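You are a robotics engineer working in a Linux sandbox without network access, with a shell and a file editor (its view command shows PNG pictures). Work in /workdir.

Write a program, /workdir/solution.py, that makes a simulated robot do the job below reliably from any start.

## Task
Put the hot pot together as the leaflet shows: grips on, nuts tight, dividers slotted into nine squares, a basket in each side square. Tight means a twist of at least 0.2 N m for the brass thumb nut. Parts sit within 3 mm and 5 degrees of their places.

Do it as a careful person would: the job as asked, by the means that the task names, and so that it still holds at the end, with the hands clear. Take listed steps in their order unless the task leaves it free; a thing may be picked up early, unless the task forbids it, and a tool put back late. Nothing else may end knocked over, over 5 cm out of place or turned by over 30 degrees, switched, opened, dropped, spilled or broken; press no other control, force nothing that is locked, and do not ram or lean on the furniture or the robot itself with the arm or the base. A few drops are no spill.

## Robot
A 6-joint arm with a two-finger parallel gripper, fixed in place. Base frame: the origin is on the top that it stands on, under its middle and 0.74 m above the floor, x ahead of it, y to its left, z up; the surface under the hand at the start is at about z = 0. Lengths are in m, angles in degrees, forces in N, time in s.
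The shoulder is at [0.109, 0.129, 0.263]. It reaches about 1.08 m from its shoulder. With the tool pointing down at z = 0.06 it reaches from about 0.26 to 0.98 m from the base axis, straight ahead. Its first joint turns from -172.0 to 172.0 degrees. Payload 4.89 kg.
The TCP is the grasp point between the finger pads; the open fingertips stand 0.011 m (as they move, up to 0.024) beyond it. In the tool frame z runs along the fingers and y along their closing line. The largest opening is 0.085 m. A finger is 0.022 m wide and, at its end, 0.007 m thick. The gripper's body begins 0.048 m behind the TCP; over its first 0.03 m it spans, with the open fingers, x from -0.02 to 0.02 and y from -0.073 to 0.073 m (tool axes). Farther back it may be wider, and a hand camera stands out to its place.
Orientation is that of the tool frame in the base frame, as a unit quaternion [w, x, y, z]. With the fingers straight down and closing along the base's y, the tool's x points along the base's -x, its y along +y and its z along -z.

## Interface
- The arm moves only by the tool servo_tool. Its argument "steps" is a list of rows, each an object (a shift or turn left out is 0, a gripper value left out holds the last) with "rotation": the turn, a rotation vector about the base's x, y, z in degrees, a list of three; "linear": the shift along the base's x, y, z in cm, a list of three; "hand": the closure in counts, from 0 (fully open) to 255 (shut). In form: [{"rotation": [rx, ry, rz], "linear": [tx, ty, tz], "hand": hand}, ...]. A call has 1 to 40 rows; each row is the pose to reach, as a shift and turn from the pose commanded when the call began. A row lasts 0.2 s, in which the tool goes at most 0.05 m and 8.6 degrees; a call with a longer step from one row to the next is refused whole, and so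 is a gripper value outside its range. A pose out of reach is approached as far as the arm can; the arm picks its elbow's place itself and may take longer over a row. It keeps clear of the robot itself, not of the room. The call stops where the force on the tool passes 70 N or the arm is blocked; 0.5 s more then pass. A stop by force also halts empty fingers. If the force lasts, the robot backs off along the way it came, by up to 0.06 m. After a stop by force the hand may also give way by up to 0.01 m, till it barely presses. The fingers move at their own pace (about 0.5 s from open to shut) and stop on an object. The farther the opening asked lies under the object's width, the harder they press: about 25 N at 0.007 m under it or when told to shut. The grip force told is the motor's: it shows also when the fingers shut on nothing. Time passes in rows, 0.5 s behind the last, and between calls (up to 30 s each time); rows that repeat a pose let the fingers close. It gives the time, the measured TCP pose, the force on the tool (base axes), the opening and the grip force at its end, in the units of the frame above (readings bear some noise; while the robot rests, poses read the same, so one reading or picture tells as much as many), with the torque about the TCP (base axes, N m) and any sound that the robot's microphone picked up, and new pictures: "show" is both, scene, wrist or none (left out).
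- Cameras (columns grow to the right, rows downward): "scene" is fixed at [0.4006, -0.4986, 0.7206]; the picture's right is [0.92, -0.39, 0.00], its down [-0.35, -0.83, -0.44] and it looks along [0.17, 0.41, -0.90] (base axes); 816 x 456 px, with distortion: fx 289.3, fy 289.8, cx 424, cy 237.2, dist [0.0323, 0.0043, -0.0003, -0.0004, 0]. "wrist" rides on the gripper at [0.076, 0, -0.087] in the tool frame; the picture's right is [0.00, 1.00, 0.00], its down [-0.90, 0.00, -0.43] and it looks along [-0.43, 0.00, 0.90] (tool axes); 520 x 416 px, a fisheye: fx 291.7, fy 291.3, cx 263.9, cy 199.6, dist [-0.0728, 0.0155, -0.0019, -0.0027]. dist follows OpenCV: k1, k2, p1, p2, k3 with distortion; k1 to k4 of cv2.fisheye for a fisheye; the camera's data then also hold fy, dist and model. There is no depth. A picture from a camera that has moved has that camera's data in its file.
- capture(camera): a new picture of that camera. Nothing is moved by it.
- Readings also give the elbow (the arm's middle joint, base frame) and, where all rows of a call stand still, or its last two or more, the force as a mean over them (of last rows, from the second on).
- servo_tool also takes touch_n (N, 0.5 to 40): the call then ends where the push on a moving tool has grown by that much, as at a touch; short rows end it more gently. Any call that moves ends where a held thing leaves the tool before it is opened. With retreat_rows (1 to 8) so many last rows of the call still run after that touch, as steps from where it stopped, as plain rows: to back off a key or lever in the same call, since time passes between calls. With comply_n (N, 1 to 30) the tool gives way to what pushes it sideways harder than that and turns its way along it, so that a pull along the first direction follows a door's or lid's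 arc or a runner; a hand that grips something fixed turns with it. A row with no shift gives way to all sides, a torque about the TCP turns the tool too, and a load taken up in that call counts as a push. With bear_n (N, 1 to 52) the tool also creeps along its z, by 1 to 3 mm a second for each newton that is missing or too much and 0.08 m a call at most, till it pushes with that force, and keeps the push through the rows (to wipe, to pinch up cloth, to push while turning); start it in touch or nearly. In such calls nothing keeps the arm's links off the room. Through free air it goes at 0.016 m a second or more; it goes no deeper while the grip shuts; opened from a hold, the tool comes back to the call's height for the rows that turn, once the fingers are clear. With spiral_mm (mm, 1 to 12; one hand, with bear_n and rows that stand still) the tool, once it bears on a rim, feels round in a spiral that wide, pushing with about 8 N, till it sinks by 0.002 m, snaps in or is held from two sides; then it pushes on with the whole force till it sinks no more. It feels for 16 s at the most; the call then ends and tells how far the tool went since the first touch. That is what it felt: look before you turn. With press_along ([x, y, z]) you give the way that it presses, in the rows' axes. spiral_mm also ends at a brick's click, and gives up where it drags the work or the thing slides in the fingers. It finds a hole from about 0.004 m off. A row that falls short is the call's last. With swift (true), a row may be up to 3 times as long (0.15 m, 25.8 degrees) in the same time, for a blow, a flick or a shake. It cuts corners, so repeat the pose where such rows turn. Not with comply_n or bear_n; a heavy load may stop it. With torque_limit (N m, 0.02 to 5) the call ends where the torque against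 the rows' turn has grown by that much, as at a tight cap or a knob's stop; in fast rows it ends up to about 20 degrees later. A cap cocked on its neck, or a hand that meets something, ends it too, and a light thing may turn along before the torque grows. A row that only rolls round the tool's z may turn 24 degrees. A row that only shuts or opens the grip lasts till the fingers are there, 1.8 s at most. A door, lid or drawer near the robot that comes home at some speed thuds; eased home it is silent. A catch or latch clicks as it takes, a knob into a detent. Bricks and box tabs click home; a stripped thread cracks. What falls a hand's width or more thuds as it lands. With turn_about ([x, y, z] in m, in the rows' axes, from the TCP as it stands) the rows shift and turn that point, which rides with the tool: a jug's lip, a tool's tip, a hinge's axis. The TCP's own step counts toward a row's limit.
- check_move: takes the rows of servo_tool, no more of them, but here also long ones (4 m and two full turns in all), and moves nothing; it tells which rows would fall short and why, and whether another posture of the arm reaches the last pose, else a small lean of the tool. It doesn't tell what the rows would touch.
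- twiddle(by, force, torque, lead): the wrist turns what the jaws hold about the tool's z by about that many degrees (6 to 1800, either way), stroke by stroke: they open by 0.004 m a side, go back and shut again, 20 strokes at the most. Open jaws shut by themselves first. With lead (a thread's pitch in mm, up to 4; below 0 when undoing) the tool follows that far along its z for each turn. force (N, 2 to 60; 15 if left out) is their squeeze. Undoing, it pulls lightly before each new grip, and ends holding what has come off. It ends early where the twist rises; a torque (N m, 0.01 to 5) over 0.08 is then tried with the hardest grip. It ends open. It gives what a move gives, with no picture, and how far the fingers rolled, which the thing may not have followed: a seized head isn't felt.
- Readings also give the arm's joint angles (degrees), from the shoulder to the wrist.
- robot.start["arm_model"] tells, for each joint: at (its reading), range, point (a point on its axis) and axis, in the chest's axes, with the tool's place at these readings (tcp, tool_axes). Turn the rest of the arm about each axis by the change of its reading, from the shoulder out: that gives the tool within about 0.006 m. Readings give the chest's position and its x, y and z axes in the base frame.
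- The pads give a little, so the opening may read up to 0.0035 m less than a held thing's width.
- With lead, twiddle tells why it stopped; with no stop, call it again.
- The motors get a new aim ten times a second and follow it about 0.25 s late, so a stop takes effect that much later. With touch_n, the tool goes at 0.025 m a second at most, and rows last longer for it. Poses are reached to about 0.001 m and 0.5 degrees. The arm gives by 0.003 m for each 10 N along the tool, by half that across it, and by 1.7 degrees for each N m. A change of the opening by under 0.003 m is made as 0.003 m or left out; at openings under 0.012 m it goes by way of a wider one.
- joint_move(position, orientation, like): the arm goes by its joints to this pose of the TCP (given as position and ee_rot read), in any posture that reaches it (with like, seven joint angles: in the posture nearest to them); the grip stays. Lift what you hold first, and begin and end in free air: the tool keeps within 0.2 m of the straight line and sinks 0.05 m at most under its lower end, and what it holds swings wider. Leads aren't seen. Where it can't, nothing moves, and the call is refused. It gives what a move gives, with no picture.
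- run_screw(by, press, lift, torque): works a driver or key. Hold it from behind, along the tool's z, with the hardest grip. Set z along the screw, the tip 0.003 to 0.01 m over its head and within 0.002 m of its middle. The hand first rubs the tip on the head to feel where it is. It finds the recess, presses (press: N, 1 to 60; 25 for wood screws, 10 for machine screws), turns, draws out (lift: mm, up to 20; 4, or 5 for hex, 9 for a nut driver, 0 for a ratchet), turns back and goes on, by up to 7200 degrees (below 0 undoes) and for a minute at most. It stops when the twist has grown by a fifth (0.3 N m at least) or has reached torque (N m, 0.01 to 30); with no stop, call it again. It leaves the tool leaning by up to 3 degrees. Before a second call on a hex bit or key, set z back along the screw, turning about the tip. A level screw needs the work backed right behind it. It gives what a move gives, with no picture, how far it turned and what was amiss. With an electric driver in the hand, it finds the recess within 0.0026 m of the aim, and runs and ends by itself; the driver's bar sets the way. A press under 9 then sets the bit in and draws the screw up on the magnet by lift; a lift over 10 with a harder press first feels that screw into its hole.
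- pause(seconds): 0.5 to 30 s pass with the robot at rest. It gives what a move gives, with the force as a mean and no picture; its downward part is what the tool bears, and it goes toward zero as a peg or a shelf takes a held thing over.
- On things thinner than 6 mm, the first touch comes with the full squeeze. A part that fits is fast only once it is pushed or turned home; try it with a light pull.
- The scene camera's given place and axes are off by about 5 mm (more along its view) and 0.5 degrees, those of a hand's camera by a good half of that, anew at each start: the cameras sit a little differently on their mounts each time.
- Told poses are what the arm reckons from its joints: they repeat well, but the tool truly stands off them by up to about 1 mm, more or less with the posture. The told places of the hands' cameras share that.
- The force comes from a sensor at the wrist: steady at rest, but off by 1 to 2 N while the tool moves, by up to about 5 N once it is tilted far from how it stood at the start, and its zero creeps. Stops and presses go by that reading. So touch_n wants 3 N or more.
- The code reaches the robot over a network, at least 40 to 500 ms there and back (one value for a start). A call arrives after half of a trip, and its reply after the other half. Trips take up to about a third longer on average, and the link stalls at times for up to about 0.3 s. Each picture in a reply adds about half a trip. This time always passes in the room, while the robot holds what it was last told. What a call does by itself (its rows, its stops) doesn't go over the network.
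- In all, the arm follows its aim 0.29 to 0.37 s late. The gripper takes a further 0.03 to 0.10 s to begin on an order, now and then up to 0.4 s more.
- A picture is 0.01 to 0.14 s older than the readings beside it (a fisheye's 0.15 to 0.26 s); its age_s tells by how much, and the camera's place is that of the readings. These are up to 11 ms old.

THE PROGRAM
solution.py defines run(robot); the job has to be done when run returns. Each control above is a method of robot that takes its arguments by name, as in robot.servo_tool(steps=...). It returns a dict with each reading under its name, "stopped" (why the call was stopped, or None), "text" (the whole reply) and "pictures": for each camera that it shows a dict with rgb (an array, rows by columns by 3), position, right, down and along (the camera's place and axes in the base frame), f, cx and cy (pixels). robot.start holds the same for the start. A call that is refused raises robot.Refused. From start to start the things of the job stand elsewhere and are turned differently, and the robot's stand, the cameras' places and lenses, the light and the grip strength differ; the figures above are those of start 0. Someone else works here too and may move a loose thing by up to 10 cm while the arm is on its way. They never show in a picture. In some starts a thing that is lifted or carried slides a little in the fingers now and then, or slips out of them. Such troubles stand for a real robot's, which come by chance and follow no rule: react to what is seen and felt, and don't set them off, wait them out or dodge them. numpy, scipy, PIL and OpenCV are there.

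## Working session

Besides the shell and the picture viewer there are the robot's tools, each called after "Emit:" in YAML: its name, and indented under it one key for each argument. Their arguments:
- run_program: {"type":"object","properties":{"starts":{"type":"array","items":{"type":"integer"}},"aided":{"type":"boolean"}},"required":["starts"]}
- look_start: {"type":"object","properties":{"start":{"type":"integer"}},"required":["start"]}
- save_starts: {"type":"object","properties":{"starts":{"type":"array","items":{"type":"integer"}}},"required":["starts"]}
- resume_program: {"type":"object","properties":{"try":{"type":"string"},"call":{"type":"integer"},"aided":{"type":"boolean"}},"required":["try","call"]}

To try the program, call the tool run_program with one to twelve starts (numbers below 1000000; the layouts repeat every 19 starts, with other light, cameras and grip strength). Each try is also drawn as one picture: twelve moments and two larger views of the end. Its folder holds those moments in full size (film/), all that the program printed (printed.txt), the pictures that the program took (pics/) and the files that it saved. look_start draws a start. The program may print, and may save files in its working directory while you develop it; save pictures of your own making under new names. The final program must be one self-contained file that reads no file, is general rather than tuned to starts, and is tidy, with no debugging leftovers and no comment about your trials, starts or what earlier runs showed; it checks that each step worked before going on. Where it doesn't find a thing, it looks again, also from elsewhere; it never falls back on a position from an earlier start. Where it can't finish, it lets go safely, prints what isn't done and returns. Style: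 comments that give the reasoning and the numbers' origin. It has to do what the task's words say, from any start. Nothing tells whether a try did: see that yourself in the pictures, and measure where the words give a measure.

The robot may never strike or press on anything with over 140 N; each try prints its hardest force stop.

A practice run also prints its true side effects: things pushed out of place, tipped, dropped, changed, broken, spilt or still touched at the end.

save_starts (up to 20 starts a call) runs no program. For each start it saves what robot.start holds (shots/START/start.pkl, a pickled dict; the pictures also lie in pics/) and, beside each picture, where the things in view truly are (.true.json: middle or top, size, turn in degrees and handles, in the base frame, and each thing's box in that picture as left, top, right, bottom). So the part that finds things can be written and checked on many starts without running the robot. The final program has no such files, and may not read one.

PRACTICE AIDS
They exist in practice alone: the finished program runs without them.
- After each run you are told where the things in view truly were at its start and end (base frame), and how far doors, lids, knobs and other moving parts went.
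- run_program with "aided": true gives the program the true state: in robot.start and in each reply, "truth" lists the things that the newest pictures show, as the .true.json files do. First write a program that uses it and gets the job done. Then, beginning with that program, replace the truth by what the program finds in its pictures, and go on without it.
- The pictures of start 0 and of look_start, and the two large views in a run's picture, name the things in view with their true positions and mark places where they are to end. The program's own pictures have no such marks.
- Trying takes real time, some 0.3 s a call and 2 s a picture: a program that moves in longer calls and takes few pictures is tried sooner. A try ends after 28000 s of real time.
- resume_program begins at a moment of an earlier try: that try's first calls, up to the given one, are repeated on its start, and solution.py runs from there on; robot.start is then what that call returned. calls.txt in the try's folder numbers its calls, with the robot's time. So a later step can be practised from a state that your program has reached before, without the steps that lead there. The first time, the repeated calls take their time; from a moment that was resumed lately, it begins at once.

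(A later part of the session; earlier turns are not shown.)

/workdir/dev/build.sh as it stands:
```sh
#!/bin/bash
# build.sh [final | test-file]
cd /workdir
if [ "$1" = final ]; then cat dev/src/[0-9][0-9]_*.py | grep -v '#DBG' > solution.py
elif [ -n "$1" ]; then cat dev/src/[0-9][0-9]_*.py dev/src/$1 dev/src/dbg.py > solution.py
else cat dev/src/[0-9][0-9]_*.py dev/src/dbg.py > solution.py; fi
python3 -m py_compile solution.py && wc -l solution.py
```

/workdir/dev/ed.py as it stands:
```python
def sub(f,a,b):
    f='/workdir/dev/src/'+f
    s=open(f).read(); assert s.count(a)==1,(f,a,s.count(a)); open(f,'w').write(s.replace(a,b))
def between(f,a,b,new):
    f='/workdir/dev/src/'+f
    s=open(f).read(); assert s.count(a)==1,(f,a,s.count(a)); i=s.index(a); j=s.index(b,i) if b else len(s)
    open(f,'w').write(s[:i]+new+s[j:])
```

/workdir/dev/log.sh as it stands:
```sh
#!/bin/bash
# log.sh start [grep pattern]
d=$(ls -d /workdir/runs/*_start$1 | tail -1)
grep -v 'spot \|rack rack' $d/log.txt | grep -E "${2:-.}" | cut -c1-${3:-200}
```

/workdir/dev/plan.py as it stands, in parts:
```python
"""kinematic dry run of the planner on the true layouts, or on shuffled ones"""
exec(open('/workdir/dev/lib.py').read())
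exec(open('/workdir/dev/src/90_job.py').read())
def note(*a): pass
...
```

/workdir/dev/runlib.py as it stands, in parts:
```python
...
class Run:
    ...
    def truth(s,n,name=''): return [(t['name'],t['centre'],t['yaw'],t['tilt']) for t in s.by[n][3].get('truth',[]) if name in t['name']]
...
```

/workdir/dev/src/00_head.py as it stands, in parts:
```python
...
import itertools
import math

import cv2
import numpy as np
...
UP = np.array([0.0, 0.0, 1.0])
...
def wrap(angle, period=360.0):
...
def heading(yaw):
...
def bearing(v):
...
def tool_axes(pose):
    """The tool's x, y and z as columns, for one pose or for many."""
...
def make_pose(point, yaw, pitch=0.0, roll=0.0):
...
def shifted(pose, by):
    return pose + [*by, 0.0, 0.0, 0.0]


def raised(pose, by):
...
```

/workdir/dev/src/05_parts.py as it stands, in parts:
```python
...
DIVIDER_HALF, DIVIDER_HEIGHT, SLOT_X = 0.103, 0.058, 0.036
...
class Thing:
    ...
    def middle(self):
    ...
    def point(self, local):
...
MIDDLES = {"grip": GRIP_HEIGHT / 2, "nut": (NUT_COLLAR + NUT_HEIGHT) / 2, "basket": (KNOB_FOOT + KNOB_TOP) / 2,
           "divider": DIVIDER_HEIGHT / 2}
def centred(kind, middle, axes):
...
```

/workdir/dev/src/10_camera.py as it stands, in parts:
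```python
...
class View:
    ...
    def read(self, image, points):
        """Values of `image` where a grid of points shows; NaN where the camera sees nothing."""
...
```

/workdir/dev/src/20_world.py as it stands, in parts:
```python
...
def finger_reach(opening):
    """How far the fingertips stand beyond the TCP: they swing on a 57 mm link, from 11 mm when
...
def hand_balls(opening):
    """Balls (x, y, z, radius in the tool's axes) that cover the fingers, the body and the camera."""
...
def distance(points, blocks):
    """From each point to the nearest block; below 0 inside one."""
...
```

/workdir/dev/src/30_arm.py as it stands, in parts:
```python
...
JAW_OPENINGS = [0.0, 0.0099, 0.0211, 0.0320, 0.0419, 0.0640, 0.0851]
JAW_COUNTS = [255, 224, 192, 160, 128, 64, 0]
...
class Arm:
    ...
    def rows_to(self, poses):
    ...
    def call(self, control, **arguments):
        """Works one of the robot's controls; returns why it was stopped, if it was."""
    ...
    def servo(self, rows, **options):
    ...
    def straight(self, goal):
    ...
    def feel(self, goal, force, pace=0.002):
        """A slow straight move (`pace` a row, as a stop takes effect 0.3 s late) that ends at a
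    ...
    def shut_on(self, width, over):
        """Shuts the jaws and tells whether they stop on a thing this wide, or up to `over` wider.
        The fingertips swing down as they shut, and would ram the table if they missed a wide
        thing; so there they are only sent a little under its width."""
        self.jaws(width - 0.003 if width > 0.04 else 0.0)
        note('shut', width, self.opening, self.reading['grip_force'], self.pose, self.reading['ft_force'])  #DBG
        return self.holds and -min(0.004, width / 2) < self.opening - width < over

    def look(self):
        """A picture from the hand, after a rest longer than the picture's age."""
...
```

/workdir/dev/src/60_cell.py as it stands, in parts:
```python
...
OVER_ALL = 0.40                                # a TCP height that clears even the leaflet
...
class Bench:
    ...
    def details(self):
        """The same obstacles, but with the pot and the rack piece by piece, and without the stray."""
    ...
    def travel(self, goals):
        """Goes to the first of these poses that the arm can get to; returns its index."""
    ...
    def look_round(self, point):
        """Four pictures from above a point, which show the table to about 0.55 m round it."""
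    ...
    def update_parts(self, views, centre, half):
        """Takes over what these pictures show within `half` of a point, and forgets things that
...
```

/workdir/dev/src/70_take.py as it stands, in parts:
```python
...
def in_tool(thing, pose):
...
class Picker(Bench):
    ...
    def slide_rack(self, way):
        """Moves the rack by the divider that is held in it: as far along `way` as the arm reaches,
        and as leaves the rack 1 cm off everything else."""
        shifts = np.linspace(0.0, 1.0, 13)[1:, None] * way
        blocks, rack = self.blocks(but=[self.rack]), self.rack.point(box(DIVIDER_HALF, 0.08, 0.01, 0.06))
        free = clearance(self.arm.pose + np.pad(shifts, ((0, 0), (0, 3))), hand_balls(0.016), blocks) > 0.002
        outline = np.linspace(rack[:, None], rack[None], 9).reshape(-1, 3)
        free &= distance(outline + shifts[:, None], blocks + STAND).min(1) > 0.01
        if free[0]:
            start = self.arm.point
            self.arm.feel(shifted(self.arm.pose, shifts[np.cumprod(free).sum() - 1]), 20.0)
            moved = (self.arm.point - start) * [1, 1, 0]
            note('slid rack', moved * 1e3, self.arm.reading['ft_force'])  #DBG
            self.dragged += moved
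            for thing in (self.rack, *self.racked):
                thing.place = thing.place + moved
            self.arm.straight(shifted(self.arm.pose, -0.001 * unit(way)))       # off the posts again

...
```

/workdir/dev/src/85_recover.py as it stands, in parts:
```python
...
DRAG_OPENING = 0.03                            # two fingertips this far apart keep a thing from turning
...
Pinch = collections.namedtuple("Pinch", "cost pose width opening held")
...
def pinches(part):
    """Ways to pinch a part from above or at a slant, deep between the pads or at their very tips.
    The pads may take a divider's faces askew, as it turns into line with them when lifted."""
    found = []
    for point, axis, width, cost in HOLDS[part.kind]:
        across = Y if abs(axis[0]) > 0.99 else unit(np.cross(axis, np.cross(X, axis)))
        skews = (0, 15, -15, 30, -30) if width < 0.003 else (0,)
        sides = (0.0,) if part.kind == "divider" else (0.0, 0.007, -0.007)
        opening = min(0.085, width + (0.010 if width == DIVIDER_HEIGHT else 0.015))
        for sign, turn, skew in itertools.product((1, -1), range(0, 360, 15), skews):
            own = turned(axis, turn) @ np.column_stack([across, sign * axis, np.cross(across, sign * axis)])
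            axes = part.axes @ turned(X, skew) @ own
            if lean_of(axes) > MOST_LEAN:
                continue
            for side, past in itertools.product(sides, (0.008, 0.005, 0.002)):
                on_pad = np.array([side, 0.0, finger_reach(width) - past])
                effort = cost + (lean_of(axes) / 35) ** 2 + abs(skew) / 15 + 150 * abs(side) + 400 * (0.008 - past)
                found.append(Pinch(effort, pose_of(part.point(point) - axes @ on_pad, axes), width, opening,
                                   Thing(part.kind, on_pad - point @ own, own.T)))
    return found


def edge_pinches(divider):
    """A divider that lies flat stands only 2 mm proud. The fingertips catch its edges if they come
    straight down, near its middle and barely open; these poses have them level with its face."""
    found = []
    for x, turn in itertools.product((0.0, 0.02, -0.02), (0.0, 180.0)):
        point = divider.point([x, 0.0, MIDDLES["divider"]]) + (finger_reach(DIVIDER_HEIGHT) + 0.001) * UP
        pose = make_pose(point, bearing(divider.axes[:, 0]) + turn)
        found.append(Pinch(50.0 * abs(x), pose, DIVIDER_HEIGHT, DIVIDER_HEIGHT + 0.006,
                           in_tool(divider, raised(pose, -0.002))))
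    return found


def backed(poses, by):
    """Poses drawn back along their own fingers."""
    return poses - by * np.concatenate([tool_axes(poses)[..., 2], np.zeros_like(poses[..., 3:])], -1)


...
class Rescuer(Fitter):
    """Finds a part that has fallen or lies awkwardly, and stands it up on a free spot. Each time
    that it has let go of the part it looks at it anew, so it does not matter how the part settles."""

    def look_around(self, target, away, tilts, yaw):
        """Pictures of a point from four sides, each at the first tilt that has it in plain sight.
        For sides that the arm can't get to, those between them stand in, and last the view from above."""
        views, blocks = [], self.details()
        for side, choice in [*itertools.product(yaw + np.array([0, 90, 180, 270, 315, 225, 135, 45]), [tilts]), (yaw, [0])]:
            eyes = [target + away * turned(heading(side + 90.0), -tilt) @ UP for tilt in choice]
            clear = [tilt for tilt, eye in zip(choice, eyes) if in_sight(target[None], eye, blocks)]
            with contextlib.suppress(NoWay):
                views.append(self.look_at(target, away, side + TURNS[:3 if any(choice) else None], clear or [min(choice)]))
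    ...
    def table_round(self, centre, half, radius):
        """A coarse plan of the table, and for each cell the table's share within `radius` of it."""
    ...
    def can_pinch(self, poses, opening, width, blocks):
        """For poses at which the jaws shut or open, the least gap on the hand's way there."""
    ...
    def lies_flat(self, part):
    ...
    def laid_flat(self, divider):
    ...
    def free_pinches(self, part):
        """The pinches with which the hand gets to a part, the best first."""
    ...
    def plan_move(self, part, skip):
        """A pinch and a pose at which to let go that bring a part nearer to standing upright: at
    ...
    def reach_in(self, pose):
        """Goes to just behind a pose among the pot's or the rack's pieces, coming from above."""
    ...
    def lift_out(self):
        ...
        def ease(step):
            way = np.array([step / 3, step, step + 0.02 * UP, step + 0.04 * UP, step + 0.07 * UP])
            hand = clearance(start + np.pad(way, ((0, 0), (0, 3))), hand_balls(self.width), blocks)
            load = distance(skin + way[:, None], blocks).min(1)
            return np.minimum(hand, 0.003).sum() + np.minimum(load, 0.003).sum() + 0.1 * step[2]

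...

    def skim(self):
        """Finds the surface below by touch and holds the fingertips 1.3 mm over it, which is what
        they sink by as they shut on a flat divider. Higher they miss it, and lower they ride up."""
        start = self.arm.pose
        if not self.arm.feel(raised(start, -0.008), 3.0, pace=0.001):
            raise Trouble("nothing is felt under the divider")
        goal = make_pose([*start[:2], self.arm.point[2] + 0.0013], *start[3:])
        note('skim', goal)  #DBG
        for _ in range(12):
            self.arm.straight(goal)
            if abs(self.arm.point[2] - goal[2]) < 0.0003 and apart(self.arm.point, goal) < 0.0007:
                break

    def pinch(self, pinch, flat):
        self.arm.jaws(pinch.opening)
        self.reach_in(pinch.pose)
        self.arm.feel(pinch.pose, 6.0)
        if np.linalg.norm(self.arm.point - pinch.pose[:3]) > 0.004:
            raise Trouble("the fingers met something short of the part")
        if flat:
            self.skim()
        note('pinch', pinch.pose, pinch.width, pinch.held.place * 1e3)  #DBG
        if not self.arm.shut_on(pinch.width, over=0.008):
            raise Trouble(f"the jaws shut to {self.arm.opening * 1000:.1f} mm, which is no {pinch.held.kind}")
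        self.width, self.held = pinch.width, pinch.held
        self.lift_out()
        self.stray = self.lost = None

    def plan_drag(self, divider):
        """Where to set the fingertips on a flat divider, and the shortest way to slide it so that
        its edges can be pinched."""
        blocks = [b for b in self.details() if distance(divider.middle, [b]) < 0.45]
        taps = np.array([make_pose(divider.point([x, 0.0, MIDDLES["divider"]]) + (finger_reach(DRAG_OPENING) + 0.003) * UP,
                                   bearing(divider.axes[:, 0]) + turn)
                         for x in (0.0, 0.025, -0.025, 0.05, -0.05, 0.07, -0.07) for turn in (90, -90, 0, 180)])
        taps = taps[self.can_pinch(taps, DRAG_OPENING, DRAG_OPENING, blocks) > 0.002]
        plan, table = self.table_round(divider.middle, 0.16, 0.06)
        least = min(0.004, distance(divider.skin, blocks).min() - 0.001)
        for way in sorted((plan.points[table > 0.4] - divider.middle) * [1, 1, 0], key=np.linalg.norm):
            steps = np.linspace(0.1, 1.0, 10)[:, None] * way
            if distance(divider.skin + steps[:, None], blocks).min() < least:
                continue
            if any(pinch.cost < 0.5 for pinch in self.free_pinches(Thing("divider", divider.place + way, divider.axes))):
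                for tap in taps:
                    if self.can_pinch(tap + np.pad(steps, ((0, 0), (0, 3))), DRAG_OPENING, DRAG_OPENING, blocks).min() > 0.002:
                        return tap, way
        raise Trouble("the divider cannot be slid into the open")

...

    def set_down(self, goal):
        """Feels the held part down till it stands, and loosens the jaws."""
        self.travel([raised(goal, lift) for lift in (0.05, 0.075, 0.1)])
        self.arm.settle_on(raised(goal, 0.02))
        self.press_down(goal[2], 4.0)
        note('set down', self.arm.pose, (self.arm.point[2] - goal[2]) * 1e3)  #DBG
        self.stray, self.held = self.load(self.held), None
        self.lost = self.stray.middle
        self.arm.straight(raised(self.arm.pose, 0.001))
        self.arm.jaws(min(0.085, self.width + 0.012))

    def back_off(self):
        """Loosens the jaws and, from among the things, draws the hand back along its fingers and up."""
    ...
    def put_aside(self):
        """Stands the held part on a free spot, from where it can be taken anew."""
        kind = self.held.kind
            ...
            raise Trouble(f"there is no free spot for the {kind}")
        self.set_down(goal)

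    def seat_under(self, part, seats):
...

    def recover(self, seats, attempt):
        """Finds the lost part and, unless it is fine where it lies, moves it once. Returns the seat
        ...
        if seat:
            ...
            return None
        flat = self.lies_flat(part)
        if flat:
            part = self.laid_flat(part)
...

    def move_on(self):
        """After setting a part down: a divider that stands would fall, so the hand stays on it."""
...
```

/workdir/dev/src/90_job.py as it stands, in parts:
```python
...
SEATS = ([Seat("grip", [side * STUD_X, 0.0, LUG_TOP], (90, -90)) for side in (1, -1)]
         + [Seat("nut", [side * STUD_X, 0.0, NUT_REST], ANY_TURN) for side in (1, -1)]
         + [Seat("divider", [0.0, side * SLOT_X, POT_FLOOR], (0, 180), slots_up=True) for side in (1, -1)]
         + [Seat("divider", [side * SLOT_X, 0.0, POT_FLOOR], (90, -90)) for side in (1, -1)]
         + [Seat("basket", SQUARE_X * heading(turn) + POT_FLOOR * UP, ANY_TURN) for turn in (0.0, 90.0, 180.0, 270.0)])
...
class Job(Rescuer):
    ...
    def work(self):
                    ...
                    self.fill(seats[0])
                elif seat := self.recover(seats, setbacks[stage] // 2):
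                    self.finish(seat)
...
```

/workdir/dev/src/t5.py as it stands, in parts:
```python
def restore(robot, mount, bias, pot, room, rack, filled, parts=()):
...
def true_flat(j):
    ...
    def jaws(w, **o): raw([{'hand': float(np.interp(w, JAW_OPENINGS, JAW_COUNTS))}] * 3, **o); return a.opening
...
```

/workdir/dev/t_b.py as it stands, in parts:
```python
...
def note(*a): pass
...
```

```bash
cd /workdir/dev; cat > /tmp/e3.py <<'EOF'
exec(open('/workdir/dev/ed.py').read())
between('85_recover.py','def edge_pinches(divider):','def backed(','''def edge_pinches(divider):
    """A divider that lies flat stands only 2 mm proud. The pads' square ends ride up on so low an
    edge, but their corners bite; and as it may pivot on those, they have to take it at its middle.
    These poses have the corners level with its face."""
    found = []
    for x, turn, pitch in itertools.product((0.0, 0.008, -0.008), (0.0, 180.0), (-20, 20, -12, 12, -30)):
        pose = make_pose(divider.point([x, 0.0, MIDDLES["divider"]]) + 0.001 * UP, bearing(divider.axes[:, 0]) + turn, pitch)
        pose = shifted(pose, -tool_axes(pose) @ [math.copysign(0.011, pitch), 0.0, finger_reach(DIVIDER_HEIGHT)])
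        found.append(Pinch(50.0 * abs(x) + abs(pitch + 20) / 100, pose, DIVIDER_HEIGHT, DIVIDER_HEIGHT + 0.008,
                           in_tool(divider, raised(pose, -0.002))))
    return found


''')
between('85_recover.py','    def skim(self):','    def pinch(self, pinch, flat):','')
sub('85_recover.py','''            self.skim()
''','''            self.arm.feel(raised(pinch.pose, -0.008), 3.0, pace=0.001)     # down to what it lies on
''')
sub('85_recover.py','''        self.reach_in(pinch.pose)
        self.arm.feel(pinch.pose, 6.0)''','''        self.reach_in(pinch.pose)
        self.arm.feel(pinch.pose, 6.0)''')
sub('85_recover.py','pinch.cost < 0.5 for','pinch.cost < 0.6 for')
EOF
python3 /tmp/e3.py
cat src/t_state.py > src/t5.py; cat >> src/t5.py <<'EOF'
def run(robot):
    j = restore(robot, [-0.02,-3.08,-0.29,0.071,-0.0018,-0.0688], [-0.39,-0.50], (542.3,-199.6,26.8), [(670,-30,45),(834.7,137.6,45.5)], (389,55,49), 7)
    a = j.arm; a.straight(raised(a.pose, 0.05)); a.look(); print(true_flat(j))
    a.jaws(0.085); j.overview = j.look_round(j.pot.place + OVER_ALL * UP); j.update_parts(j.overview, j.pot.place, 0.62)
    j.lost = np.array([0.46, -0.05, 0.1])
    del SEATS[8:]
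    try: j.work()
    except Trouble as t: print('END', t)
EOF
./build.sh t5.py; python3 - <<'EOF'
exec(open('/workdir/dev/lib.py').read())
d=centred('divider',np.array([0.5,0,0.001]),np.column_stack([X,UP,np.cross(X,UP)]))
for p in edge_pinches(d)[:5]:
    b=hand_balls(p.width); c=p.pose[:3]+b[:,:3]@tool_axes(p.pose).T
    print(p.pose.round(4), (c[:,2]-b[:,3]).min(), p.cost)
EOF
```

```text
2523 solution.py
[  0.4961   0.       0.0234   0.     -20.       0.    ] 0.0016871584356603986 0.0
[ 0.5039  0.      0.0234  0.     20.      0.    ] 0.0016871584356603986 0.4
[  0.4932   0.       0.0227   0.     -12.       0.    ] 0.0012660895654724525 0.08
[ 0.5068  0.      0.0227  0.     12.      0.    ] 0.0012660895654724525 0.32
[  0.4999   0.       0.0238   0.     -30.       0.    ] 0.0020980762113533115 0.1
```

Emit:
resume_program:
  try: "024_start62"
  call: 295
  aided: true

```text
start 62: the program ran to its end; ended at 1785 s after 268 calls; force stops 0; side effects: none; picture: runs/033_start62/film.png
truly, at the start (base frame, m): hot pot middle [0.541, -0.203, 0.042], turned 27.0 degrees; divider middle [0.344, 0.094, 0.039], turned 49.0 degrees; divider middle [0.374, 0.068, 0.039], turned 49.0 degrees; divider middle [0.404, 0.042, 0.039], turned 49.0 degrees; divider middle [0.435, 0.016, 0.039], turned 49.0 degrees; dipping basket middle [0.643, -0.389, 0.055], turned 133.0 degrees; dipping basket middle [0.871, -0.219, 0.055], turned -169.0 degrees; dipping basket middle [0.549, -0.556, 0.055], turned 23.0 degrees; dipping basket middle [0.671, -0.493, 0.055], turned -6.0 degrees; wooden grip middle [0.893, -0.333, 0.007], turned -90.0 degrees; wooden grip middle [0.773, -0.312, 0.007], turned 123.0 degrees; brass thumb nut middle [0.791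, -0.522, 0.007], turned -145.0 degrees; brass thumb nut middle [0.692, -0.338, 0.007], turned 13.0 degrees; divider rack middle [0.389, 0.055, 0.014], turned -41.0 degrees; leaflet middle [0.741, 0.036, 0.133], turned -46.0 degrees
truly, at the end (base frame, m): hot pot middle [0.541, -0.2, 0.042], turned 27.0 degrees; divider middle [0.525, -0.168, 0.033], turned 27.0 degrees; divider middle [0.558, -0.232, 0.033], turned 27.0 degrees; divider middle [0.574, -0.184, 0.033], turned -63.0 degrees; divider middle [0.509, -0.215, 0.033], turned -63.0 degrees; dipping basket middle [0.643, -0.389, 0.055], turned 133.0 degrees; dipping basket middle [0.871, -0.219, 0.055], turned -169.0 degrees; dipping basket middle [0.549, -0.556, 0.055], turned 23.0 degrees; dipping basket middle [0.671, -0.493, 0.055], turned -6.0 degrees; wooden grip middle [0.411, -0.266, 0.065], turned -153.0 degrees; wooden grip middle [0.671, -0.133, 0.065], turned -153.0 degrees; brass thumb nut middle [0.672, -0.134, 0.079], turned -127.0 degrees; brass thumb nut middle [0.411, -0.266, 0.079], turned 2.0 degrees; leaflet middle [0.746, 0.039, 0.133], turned -47.0 degrees; divider rack middle [0.383, 0.057, 0.014], turned -39.0 degrees
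[([0.502, 0.001, 0.001], 65.0, 90)]
Setback: it slipped out of the fingers
Setback: the fingers met something short of the part
Setback: the fingers met something short of the part
Setback: the fingers met something short of the part
Setback: the fingers met something short of the part
Setback: it slipped out of the fingers
```

```bash
cd /workdir/dev; ./log.sh 62 'located|shut|STOP|drag|TROUBLE|stage|pinch|lift|set down|anew|lowered|aside' 200 | head -75; python3 - <<'EOF'
exec(open('/workdir/dev/runlib.py').read())
r=Run('033_start62')
for n in sorted(r.png)[::3]: print(n,[t[1:] for t in r.truth(n,'divider') if 20<t[3]<170 or 'rack' in t[0]])
EOF
```

```text
[33 1126.9] located divider[476.0,13.7,1.6 yaw -73.85 tilt -0.1,57.3] 90.16
[33 1126.9] stage 1 9 5
[43 1158.7]   STOP servo_tool stopped in row 7: touch (0.4956 -0.0128 0.0195) (-0.6 -0.1 1.3) 0.066
[43 1158.7] pinch [  0.5   -0.01   0.02  64.67 -12.     0.  ] 0.058 [-18.62  29.    16.18]
[44 1160.6] shut 0.058 0.0581 20 [  0.5   -0.01   0.02  64.7  -11.66  -0.05] (-1.4 0.1 7.5)
[44 1160.6] lift [-12.   0.  16.]
[46 1168.3]   STOP servo_tool stopped in row 16: the held thing left the tool (0.484 -0.0126 0.1076) (-0.6 0 -0.1) 0.0548
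[46 1168.3] TROUBLE it slipped out of the fingers
[61 1206.8] located divider[456.2,17.8,13.3 yaw -116.81 tilt -0.0,56.2] 101.4
[61 1206.8] stage 2 4 2
[69 1233.2]   STOP servo_tool stopped in row 16: touch (0.4896 0.108 0.0279) (1.5 -0.2 1.7) 0.0172
[69 1233.2] TROUBLE the fingers met something short of the part
[83 1267.7] located divider[456.3,17.6,13.3 yaw -117.53 tilt 0.1,56.2] 101.4
[83 1267.7] stage 2 6 2
[91 1294.3]   STOP servo_tool stopped in row 14: touch (0.4903 0.1079 0.0276) (1.6 0.2 2.4) 0.0165
[91 1294.3] TROUBLE the fingers met something short of the part
[106 1333.9] located divider[456.2,17.6,13.3 yaw -117.54 tilt 0.1,56.1] 101.5
[106 1333.9] stage 2 6 2
[114 1360.4]   STOP servo_tool stopped in row 14: touch (0.4898 0.1072 0.0283) (1.7 -0.5 2.5) 0.0172
[114 1360.4] TROUBLE the fingers met something short of the part
[129 1400.3] located divider[456.3,17.8,13.2 yaw 62.29 tilt -0.1,-56.1] 101.6
[129 1400.3] stage 2 6 2
[136 1423.6]   STOP servo_tool stopped in row 14: touch (0.4895 0.1076 0.0277) (1.4 -0.5 2.3) 0.0172
[136 1423.6] TROUBLE the fingers met something short of the part
[151 1463.1] located divider[456.4,17.6,13.5 yaw -117.42 tilt 0.1,56.1] 101.8
[151 1463.1] stage 2 10 4
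[159 1489.4]   STOP servo_tool stopped in row 17: touch (0.4854 0.0939 0.0277) (2.1 -1 1.6) 0.0165
[159 1489.4] pinch [   0.49    0.09    0.03 -140.22   19.36  -52.25] 0.002 [-63.62   0.    51.82]
[160 1491.1] shut 0.002 0.0056 39.7 [   0.49    0.09    0.03 -140.83   18.62  -52.95] (1.4 -2.4 5.7)
[160 1491.1] lift [ 0.  0. 20.]
[168 1515.5] set down [  0.42  -0.41   0.09 -80.09   0.54  53.61] -5.594
[185 1559.8] located divider[395.6,-483.8,1.3 yaw -105.87 tilt 0.0,57.3] 89.74
[185 1559.8] stage 1 30 8
[194 1586.3]   STOP servo_tool stopped in row 7: touch (0.3713 -0.4676 0.0203) (-1.4 0.8 2.7) 0.066
[194 1586.3] pinch [   0.37   -0.47    0.02 -116.27  -20.      0.  ] 0.058 [-10.66  29.    17.88]
[195 1588.3] shut 0.058 0.0581 19.9 [   0.37   -0.47    0.02 -116.23  -20.33   -0.03] (-2.4 -0.4 6.7)
[195 1588.3] lift [ 0.  0. 20.]
[198 1599.4]   STOP servo_tool stopped in row 13: the held thing left the tool (0.4979 -0.1104 0.1607) (-1.4 0.6 1.7) 0.0551
[198 1599.4] TROUBLE it slipped out of the fingers
[219 1655.3] located divider[518.8,-193.6,71.9 yaw -78.73 tilt 0.1,-57.3] 90.05
[219 1655.3] stage 0 105 2
[228 1684.0] pinch [   0.41   -0.18    0.08 -161.84    7.28  -60.87] 0.002 [100.39   0.    48.95]
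[229 1685.8] shut 0.002 0.0056 39.4 [   0.41   -0.18    0.08 -162.11    6.72  -61.75] (1.7 -1.3 5.3)
[229 1685.8] lift [ -0. -12.  16.]
[238 1711.7]   STOP servo_tool stopped in row 12: touch (0.4564 -0.471 0.0748) (-1.1 1 2.3) 0.002
[238 1711.7] lowered 1.533 (-1.1 1 2.3)
[238 1711.7] set down [ 0.46 -0.47  0.07 -0.25 14.36 -0.15] 1.533
[247 1728.2] shut 0.002 0.002 35.8 [  0.38  -0.47   0.06  -0.14 -24.49  -0.44] (0 -0.3 -0.1)
[248 1729.5] anew 2.125 0.9771
[256 1754.5]   STOP servo_tool stopped in row 39: touch (0.5059 -0.2094 0.0607) (0.6 -0.2 3.5) 0.002
[256 1754.5] lowered -0.1519 (0.6 -0.2 3.5)
[256 1754.5] aside 1.051
[261 1767.8]   STOP servo_tool stopped in row 21: touch (0.5124 -0.2153 0.0858) (-1.1 0.8 2.3) 0
[261 1767.8] lowered -0.1396 (-1.1 0.8 2.3)
2 [([0.502, 0.001, 0.001], 65.0, 90), ([0.389, 0.055, 0.014], -40.0, 0)]
10 [([0.502, 0.001, 0.001], 65.0, 90)]
17 [([0.502, 0.001, 0.001], 65.0, 90), ([0.389, 0.055, 0.014], -40.0, 0)]
24 [([0.502, 0.001, 0.001], 65.0, 90), ([0.389, 0.055, 0.014], -40.0, 0)]
30 [([0.502, 0.001, 0.001], 65.0, 90), ([0.389, 0.055, 0.014], -40.0, 0)]
54 [([0.481, 0.004, 0.007], 63.0, 78), ([0.383, 0.057, 0.014], -39.0, 0)]
61 [([0.481, 0.004, 0.007], 63.0, 78), ([0.383, 0.057, 0.014], -39.0, 0)]
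79 [([0.481, 0.004, 0.007], 63.0, 78), ([0.383, 0.057, 0.014], -39.0, 0)]
97 [([0.481, 0.004, 0.007], 63.0, 78), ([0.383, 0.057, 0.014], -39.0, 0)]
104 [([0.481, 0.004, 0.007], 63.0, 78), ([0.383, 0.057, 0.014], -39.0, 0)]
122 [([0.481, 0.004, 0.007], 63.0, 78), ([0.383, 0.057, 0.014], -39.0, 0)]
129 [([0.481, 0.004, 0.007], 63.0, 78), ([0.383, 0.057, 0.014], -39.0, 0)]
146 [([0.481, 0.004, 0.007], 63.0, 78), ([0.383, 0.057, 0.014], -39.0, 0)]
176 [([0.369, -0.471, 0.001], 64.0, 90), ([0.383, 0.057, 0.014], -39.0, 0)]
182 [([0.369, -0.471, 0.001], 64.0, 90)]
204 [([0.503, -0.169, 0.071], 31.0, 90), ([0.383, 0.057, 0.014], -39.0, 0)]
210 [([0.503, -0.169, 0.071], 31.0, 90), ([0.383, 0.057, 0.014], -39.0, 0)]
217 [([0.503, -0.169, 0.071], 31.0, 90), ([0.383, 0.057, 0.014], -39.0, 0)]
251 [([0.383, 0.057, 0.014], -39.0, 0)]
```

```bash
cd /workdir/dev; cat src/t_state.py > src/t5.py; cat >> src/t5.py <<'EOF'
def run(robot):
    j = restore(robot, [-0.02,-3.08,-0.29,0.071,-0.0018,-0.0688], [-0.39,-0.50], (542.3,-199.6,26.8), [(670,-30,45),(834.7,137.6,45.5)], (383,57,51), 7)
    a = j.arm; a.look(); print(true_flat(j))
    def raw(rows, **o): return a.call('servo_tool', steps=rows, **o)
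    def jaws(w, **o): raw([{'hand': float(np.interp(w, JAW_OPENINGS, JAW_COUNTS))}] * 3, **o); return a.opening
    for pitch, x, close in [(-20, 0, .055), (-20, 0, .051), (-20, 0, .045), (-30, 0, .055), (-30, 0, .051), (-12, 0, .055), (-6, 0, .055), (-6, 0, .051), (-20, 0.008, .051), (-20, -0.008, .051), (-45, 0, .051)]:
        c, yaw, _ = true_flat(j)[0]; yaw = wrap(yaw, 180)
        pose = make_pose(np.array([c[0], c[1], 0.002]) + x * heading(yaw), yaw, pitch)
        pose = shifted(pose, -tool_axes(pose) @ [math.copysign(0.011, pitch), 0.0, finger_reach(DIVIDER_HEIGHT)])
        jaws(0.066); j.travel([raised(pose, 0.08)]); a.straight(raised(pose, 0.004)); a.feel(raised(pose, -0.008), 3.0, pace=0.001)
        w = jaws(close); g = a.reading['grip_force']; f = a.reading['ft_force'][2]
        raw([{'linear': [0, 0, 0.5 * i]} for i in range(1, 4)]); t0 = a.reading['clock']; log = []
        for k in range(10):
            stop = raw([{'linear': [math.sin(i * math.pi / 4) * 1.5, 0, 0]} for i in range(1, 17)])
            if stop or not a.holds: break
        t = a.reading['clock'] - t0; o = a.opening
        raw([{}] * 2, show='wrist')
        print(pitch, x, close, 'closed %.1f f %.1f grip %.1f| after %.1f s: %.1f' % (w * 1e3, f, g, t, o * 1e3), stop[:8], true_flat(j), 'z %.1f' % (a.point[2] * 1e3 - pose[2] * 1e3))
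        raw([{'linear': [0, 0, -0.2 * i]} for i in range(1, 8)], touch_n=3.0); raw([{'linear': [0, 0, 0.1]}] * 2); jaws(0.07); a.straight(raised(a.pose, 0.09)); a.look()
EOF
./build.sh t5.py
```

```text
2534 solution.py
```

Emit:
resume_program:
  try: "033_start62"
  call: 477
  aided: true

```text
start 62: the program ran to its end; ended at 2205 s after 230 calls; force stops 0; side effects: none; picture: runs/034_start62/film.png
truly, at the start (base frame, m): hot pot middle [0.541, -0.203, 0.042], turned 27.0 degrees; divider middle [0.344, 0.094, 0.039], turned 49.0 degrees; divider middle [0.374, 0.068, 0.039], turned 49.0 degrees; divider middle [0.404, 0.042, 0.039], turned 49.0 degrees; divider middle [0.435, 0.016, 0.039], turned 49.0 degrees; dipping basket middle [0.643, -0.389, 0.055], turned 133.0 degrees; dipping basket middle [0.871, -0.219, 0.055], turned -169.0 degrees; dipping basket middle [0.549, -0.556, 0.055], turned 23.0 degrees; dipping basket middle [0.671, -0.493, 0.055], turned -6.0 degrees; wooden grip middle [0.893, -0.333, 0.007], turned -90.0 degrees; wooden grip middle [0.773, -0.312, 0.007], turned 123.0 degrees; brass thumb nut middle [0.791, -0.522, 0.007], turned -145.0 degrees; brass thumb nut middle [0.692, -0.338, 0.007], turned 13.0 degrees; divider rack middle [0.389, 0.055, 0.014], turned -41.0 degrees; leaflet middle [0.741, 0.036, 0.133], turned -46.0 degrees
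truly, at the end (base frame, m): hot pot middle [0.544, -0.202, 0.042], turned 26.0 degrees; divider middle [0.529, -0.17, 0.033], turned 25.0 degrees; divider middle [0.56, -0.235, 0.033], turned 25.0 degrees; divider middle [0.577, -0.188, 0.033], turned -65.0 degrees; divider middle [0.493, -0.009, 0.001], turned 58.0 degrees; dipping basket middle [0.643, -0.389, 0.055], turned 133.0 degrees; dipping basket middle [0.871, -0.219, 0.055], turned -169.0 degrees; dipping basket middle [0.549, -0.556, 0.055], turned 23.0 degrees; dipping basket middle [0.671, -0.493, 0.055], turned -6.0 degrees; wooden grip middle [0.413, -0.266, 0.065], turned -154.0 degrees; wooden grip middle [0.676, -0.139, 0.065], turned -154.0 degrees; brass thumb nut middle [0.676, -0.139, 0.079], turned -128.0 degrees; brass thumb nut middle [0.413, -0.266, 0.079], turned 0.0 degrees; divider rack middle [0.379, 0.06, 0.014], turned -38.0 degrees; leaflet middle [0.748, 0.04, 0.133], turned -47.0 degrees
[([0.492, 0.0, 0.001], 63.0, 90)]
-20 0 0.055 closed 57.8 f 0.3 grip 17.1| after 3.2 s: 55.1 stopped  [([0.506, -0.003, 0.001], 60.0, 90)] z 14.9
-20 0 0.051 closed 58.1 f 6.3 grip 33.3| after 41.5 s: 58.1  [([0.505, -0.005, 0.014], 58.0, 90)] z 12.2
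-20 0 0.045 closed 58.1 f 4.6 grip 42.3| after 41.5 s: 58.1  [([0.504, -0.006, 0.014], 58.0, 90)] z 12.2
-30 0 0.055 closed 58.1 f 6.7 grip 20.2| after 23.4 s: 55.4 stopped  [([0.496, -0.005, 0.001], 58.0, 90)] z 12.2
-30 0 0.051 closed 58.1 f 3.7 grip 32.5| after 41.6 s: 58.1  [([0.495, -0.005, 0.014], 58.0, 90)] z 12.0
-12 0 0.055 closed 58.1 f 7.3 grip 16.3| after 41.5 s: 58.1  [([0.495, -0.005, 0.014], 58.0, 90)] z 11.7
-6 0 0.055 closed 58.1 f 7.4 grip 19.8| after 41.6 s: 58.1  [([0.495, -0.005, 0.014], 58.0, 90)] z 11.7
-6 0 0.051 closed 58.1 f 7.6 grip 32.8| after 41.5 s: 58.1  [([0.495, -0.006, 0.014], 58.0, 90)] z 11.5
-20 0.008 0.051 closed 58.1 f 7.8 grip 33.3| after 41.5 s: 58.1  [([0.495, -0.007, 0.014], 58.0, 90)] z 12.1
-20 -0.008 0.051 closed 58.1 f 7.2 grip 32.9| after 41.6 s: 58.1  [([0.494, -0.008, 0.013], 58.0, 90)] z 11.3
-45 0 0.051 closed 58.1 f 1.8 grip 32.8| after 41.5 s: 58.1  [([0.493, -0.009, 0.015], 58.0, 90)] z 12.1
```

```bash
cd /workdir/dev; cat > /tmp/e4.py <<'EOF'
exec(open('/workdir/dev/ed.py').read())
sub('30_arm.py','width - 0.003 if width > 0.04','width - 0.007 if width > 0.04')
sub('30_arm.py','so there they are only sent a little under its width.','so there they are only sent 7 mm under its width, which gives the full squeeze.')
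sub('85_recover.py','(-20, 20, -12, 12, -30)','(-12, 12, -20, -30)')
sub('85_recover.py','abs(pitch + 20) / 100','abs(pitch + 12) / 100')
sub('85_recover.py','''        opening = min(0.085, width + (0.010 if width == DIVIDER_HEIGHT else 0.015))
        for sign, turn, skew in itertools.product((1, -1), range(0, 360, 15), skews):
''','''        for sign, turn, skew in itertools.product((1, -1), range(0, 360, 15), skews):
            opening = min(0.085, width + (0.010 if width == DIVIDER_HEIGHT else 0.015) + 0.0002 * abs(skew))
''')
sub('85_recover.py','''        found = []
        for (width, opening), group in itertools.groupby(sorted(options, key=lambda pinch: pinch.width),
                                                         lambda pinch: (pinch.width, pinch.opening)):
''','''        jaws, found = operator.attrgetter("width", "opening"), []
        for (width, opening), group in itertools.groupby(sorted(options, key=jaws), jaws):
''')
sub('00_head.py','import math\n','import math\nimport operator\n')
between('85_recover.py','    def plan_drag(self','    def set_down','''    def drags(self, divider):
        """Where to set the fingertips on a divider that lies on its face, and a way along which to
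        slide it so that it ends flat and free to be pinched; the shortest ways first."""
        blocks = [b for b in self.details() if distance(divider.middle, [b]) < 0.45]
        over = (finger_reach(DRAG_OPENING) + 0.005) * UP
        taps = np.array([make_pose(divider.point([x, 0.0, MIDDLES["divider"]]) + over, bearing(divider.axes[:, 0]) + turn)
                         for x in (0.0, 0.025, -0.025, 0.05, -0.05, 0.07, -0.07) for turn in (90, -90, 0, 180)])
        taps = taps[self.can_pinch(taps, DRAG_OPENING, DRAG_OPENING, blocks) > 0.002]
        plan, table = self.table_round(divider.middle, 0.14, 0.06)
        least = min(0.004, distance(divider.skin, blocks).min() - 0.001)
        for way in sorted((plan.points[table > 0.4] - divider.middle) * [1, 1, 0], key=np.linalg.norm):
            steps = np.linspace(0.1, 1.0, 10)[:, None] * way
            there = self.laid_flat(Thing("divider", divider.place + way, divider.axes))
            if (distance(divider.skin + steps[:, None], blocks).min() > least and distance(there.skin, blocks).min() > 0.008
                    and any(pinch.cost < 0.3 for pinch in self.free_pinches(there))):
                yield from ((tap, way) for tap in taps
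                            if self.can_pinch(shifted(tap, steps), DRAG_OPENING, DRAG_OPENING, blocks).min() > 0.002)

    def drag(self, tap, way):
        """Slides the stray divider under the pads, which hold better on it than it does on the table."""
        self.arm.jaws(DRAG_OPENING)
        self.reach_in(tap)
        self.arm.feel(raised(tap, -0.01), 4.0)
        self.stray.place += way
        self.arm.servo(self.arm.rows_to(shifted(self.arm.pose, np.linspace(0.0, way, 30))), bear_n=8.0)
        note('dragged', way * 1e3, self.arm.pose, self.arm.reading['ft_force'])  #DBG
        self.back_off()

''')
sub('00_head.py','''    return pose + [*by, 0.0, 0.0, 0.0]''','''    """A pose shifted by one vector, or by each of many."""
    return pose + np.concatenate([by, np.zeros_like(by)], -1)''')
sub('85_recover.py','start + np.pad(way, ((0, 0), (0, 3)))','shifted(start, way)')
sub('70_take.py','self.arm.pose + np.pad(shifts, ((0, 0), (0, 3)))','shifted(self.arm.pose, shifts)')
sub('85_recover.py','''    return poses - by * np.concatenate([tool_axes(poses)[..., 2], np.zeros_like(poses[..., 3:])], -1)''','''    return shifted(poses, -by * tool_axes(poses)[..., 2])''')
between('85_recover.py','''        flat = self.lies_flat(part)
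''','''        self.set_down(goal)
        self.move_on()''','''        flat, skip = self.lies_flat(part), self.misses
        self.misses += 1           # till a pinch holds
        if flat:
            part = self.laid_flat(part)
        if kind == "divider" and (not self.free_pinches(part) if flat else part.middle[2] < 0.016 and skip % 2 == 0):
            for tap, way in self.drags(part):
                return self.drag(tap, way)
        pinch, goal = self.plan_move(part, skip)
        self.pinch(pinch, flat)
        self.misses = 0
''')
sub('85_recover.py','def recover(self, seats, attempt):','def recover(self, seats):')
sub('90_job.py','self.recover(seats, setbacks[stage] // 2)','self.recover(seats)')
sub('85_recover.py','''how the part settles."""
''','''how the part settles."""
    misses = 0                     # tries at the part since the hand last had hold of it
''')
EOF
python3 /tmp/e4.py; grep -n "shifted(" src/[0-9]*.py | cut -c1-170
cat src/t_state.py > src/t5.py; cat >> src/t5.py <<'EOF'
def run(robot):
    j = restore(robot, [-0.02,-3.08,-0.29,0.071,-0.0018,-0.0688], [-0.39,-0.50], (542.3,-199.6,26.8), [(670,-30,45),(834.7,137.6,45.5)], (383,57,51), 7)
    a = j.arm; a.straight(raised(a.pose, 0.05)); a.look(); print(true_flat(j))
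    a.jaws(0.085); j.overview = j.look_round(j.pot.place + OVER_ALL * UP); j.update_parts(j.overview, j.pot.place, 0.62)
    j.lost = np.array([0.46, -0.05, 0.1])
    del SEATS[8:]
    try: j.work()
    except Trouble as t: print('END', t)
EOF
./build.sh t5.py; sed -n '1,3p;293,298p;350,358p' /workdir/runs/033_start62/calls.txt | cut -c1-150; wc -l /workdir/runs/033_start62/calls.txt
```

```text
src/00_head.py:92:def shifted(pose, by):
src/00_head.py:98:    return shifted(pose, by * UP)
src/60_cell.py:73:            goals.append(shifted(pose, -away * sight - tool_axes(pose) @ CAMERA))
src/70_take.py:20:        self.pose = shifted(pinch, (past - finger_reach(width)) * tool_axes(pinch)[:, 2])
src/70_take.py:209:        free = clearance(shifted(self.arm.pose, shifts), hand_balls(0.016), blocks) > 0.002
src/70_take.py:214:            self.arm.feel(shifted(self.arm.pose, shifts[np.cumprod(free).sum() - 1]), 20.0)
src/70_take.py:220:            self.arm.straight(shifted(self.arm.pose, -0.001 * unit(way)))       # off the posts again
src/85_recover.py:61:        pose = shifted(pose, -tool_axes(pose) @ [math.copysign(0.011, pitch), 0.0, finger_reach(DIVIDER_HEIGHT)])
src/85_recover.py:69:    return shifted(poses, -by * tool_axes(poses)[..., 2])
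src/85_recover.py:279:            hand = clearance(shifted(start, way), hand_balls(self.width), blocks)
src/85_recover.py:285:        if self.arm.feel(shifted(start, step), 15.0) or self.arm.feel(shifted(start, step + 0.07 * UP), 15.0, pace=0.005):
src/85_recover.py:321:                            if self.can_pinch(shifted(tap, steps), DRAG_OPENING, DRAG_OPENING, blocks).min() > 0.002)
src/85_recover.py:329:        self.arm.servo(self.arm.rows_to(shifted(self.arm.pose, np.linspace(0.0, way, 30))), bear_n=8.0)
2523 solution.py
1 2.2 s servo_tool
2 3.7 s servo_tool
3 4.1 s capture
293 1023.0 s servo_tool
294 1027.4 s servo_tool
295 1028.7 s servo_tool
296 1030.9 s servo_tool
297 1032.2 s servo_tool
298 1034.0 s servo_tool
350 1188.2 s servo_tool
351 1189.6 s servo_tool
352 1194.7 s servo_tool
353 1199.7 s servo_tool
354 1201.1 s servo_tool
355 1205.5 s servo_tool
356 1206.8 s servo_tool
357 1213.0 s servo_tool
358 1217.8 s servo_tool
563 /workdir/runs/033_start62/calls.txt
```

Emit:
resume_program:
  try: "024_start62"
  call: 295
  aided: true

```text
start 62: the program ran to its end; ended at 1673 s after 236 calls; force stops 0; side effects: divider rack is still touched; picture: runs/035_start62/film.png
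truly, at the start (base frame, m): hot pot middle [0.541, -0.203, 0.042], turned 27.0 degrees; divider middle [0.344, 0.094, 0.039], turned 49.0 degrees; divider middle [0.374, 0.068, 0.039], turned 49.0 degrees; divider middle [0.404, 0.042, 0.039], turned 49.0 degrees; divider middle [0.435, 0.016, 0.039], turned 49.0 degrees; dipping basket middle [0.643, -0.389, 0.055], turned 133.0 degrees; dipping basket middle [0.871, -0.219, 0.055], turned -169.0 degrees; dipping basket middle [0.549, -0.556, 0.055], turned 23.0 degrees; dipping basket middle [0.671, -0.493, 0.055], turned -6.0 degrees; wooden grip middle [0.893, -0.333, 0.007], turned -90.0 degrees; wooden grip middle [0.773, -0.312, 0.007], turned 123.0 degrees; brass thumb nut middle [0.791, -0.522, 0.007], turned -145.0 degrees; brass thumb nut middle [0.692, -0.338, 0.007], turned 13.0 degrees; divider rack middle [0.389, 0.055, 0.014], turned -41.0 degrees; leaflet middle [0.741, 0.036, 0.133], turned -46.0 degrees
truly, at the end (base frame, m): hot pot middle [0.541, -0.2, 0.042], turned 27.0 degrees; divider middle [0.526, -0.167, 0.033], turned 27.0 degrees; divider middle [0.557, -0.232, 0.033], turned 27.0 degrees; divider middle [0.574, -0.184, 0.033], turned -63.0 degrees; divider middle [0.505, -0.001, 0.001], turned 61.0 degrees; dipping basket middle [0.643, -0.389, 0.055], turned 133.0 degrees; dipping basket middle [0.871, -0.219, 0.055], turned -169.0 degrees; dipping basket middle [0.549, -0.556, 0.055], turned 23.0 degrees; dipping basket middle [0.671, -0.493, 0.055], turned -6.0 degrees; wooden grip middle [0.411, -0.266, 0.065], turned -153.0 degrees; wooden grip middle [0.671, -0.133, 0.065], turned -153.0 degrees; brass thumb nut middle [0.672, -0.134, 0.079], turned -127.0 degrees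; brass thumb nut middle [0.411, -0.266, 0.079], turned 2.0 degrees; divider rack middle [0.397, 0.051, 0.014], turned -39.0 degrees; leaflet middle [0.746, 0.039, 0.133], turned -47.0 degrees
[([0.502, 0.001, 0.001], 65.0, 90)]
Setback: the jaws shut to 51.2 mm, which is no divider
Setback: the jaws shut to 51.2 mm, which is no divider
Setback: the jaws shut to 51.5 mm, which is no divider
Setback: the jaws shut to 51.2 mm, which is no divider
Setback: the fingers met something short of the part
Setback: the jaws shut to 51.2 mm, which is no divider
Setback: the fingers met something short of the part
Setback: the jaws shut to 51.2 mm, which is no divider
Setback: the fingers met something short of the part
END too many setbacks
```

Emit:
resume_program:
  try: "033_start62"
  call: 346
  aided: true

```text
start 62: the program ran to its end; ended at 1602 s after 141 calls; force stops 0; side effects: none; picture: runs/036_start62/film.png
truly, at the start (base frame, m): hot pot middle [0.541, -0.203, 0.042], turned 27.0 degrees; divider middle [0.344, 0.094, 0.039], turned 49.0 degrees; divider middle [0.374, 0.068, 0.039], turned 49.0 degrees; divider middle [0.404, 0.042, 0.039], turned 49.0 degrees; divider middle [0.435, 0.016, 0.039], turned 49.0 degrees; dipping basket middle [0.643, -0.389, 0.055], turned 133.0 degrees; dipping basket middle [0.871, -0.219, 0.055], turned -169.0 degrees; dipping basket middle [0.549, -0.556, 0.055], turned 23.0 degrees; dipping basket middle [0.671, -0.493, 0.055], turned -6.0 degrees; wooden grip middle [0.893, -0.333, 0.007], turned -90.0 degrees; wooden grip middle [0.773, -0.312, 0.007], turned 123.0 degrees; brass thumb nut middle [0.791, -0.522, 0.007], turned -145.0 degrees; brass thumb nut middle [0.692, -0.338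, 0.007], turned 13.0 degrees; divider rack middle [0.389, 0.055, 0.014], turned -41.0 degrees; leaflet middle [0.741, 0.036, 0.133], turned -46.0 degrees
truly, at the end (base frame, m): hot pot middle [0.541, -0.2, 0.042], turned 27.0 degrees; divider middle [0.526, -0.167, 0.033], turned 27.0 degrees; divider middle [0.557, -0.232, 0.033], turned 27.0 degrees; divider middle [0.574, -0.184, 0.033], turned -63.0 degrees; divider middle [0.49, 0.002, 0.001], turned 62.0 degrees; dipping basket middle [0.643, -0.389, 0.055], turned 133.0 degrees; dipping basket middle [0.871, -0.219, 0.055], turned -169.0 degrees; dipping basket middle [0.549, -0.556, 0.055], turned 23.0 degrees; dipping basket middle [0.671, -0.493, 0.055], turned -6.0 degrees; wooden grip middle [0.411, -0.266, 0.065], turned -153.0 degrees; wooden grip middle [0.671, -0.133, 0.065], turned -153.0 degrees; brass thumb nut middle [0.672, -0.134, 0.079], turned -127.0 degrees; brass thumb nut middle [0.411, -0.266, 0.079], turned 2.0 degrees; divider rack middle [0.383, 0.057, 0.014], turned -39.0 degrees; leaflet middle [0.746, 0.039, 0.133], turned -47.0 degrees
[([0.492, 0.0, 0.001], 63.0, 90)]
Setback: the jaws shut to 50.5 mm, which is no divider
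Setback: the hand cannot get at the divider where it lies
Setback: the hand cannot get at the divider where it lies
Setback: the hand cannot get at the divider where it lies
Setback: the hand cannot get at the divider where it lies
Setback: the hand cannot get at the divider where it lies
Setback: the hand cannot get at the divider where it lies
Setback: the hand cannot get at the divider where it lies
Setback: the hand cannot get at the divider where it lies
END too many setbacks
```

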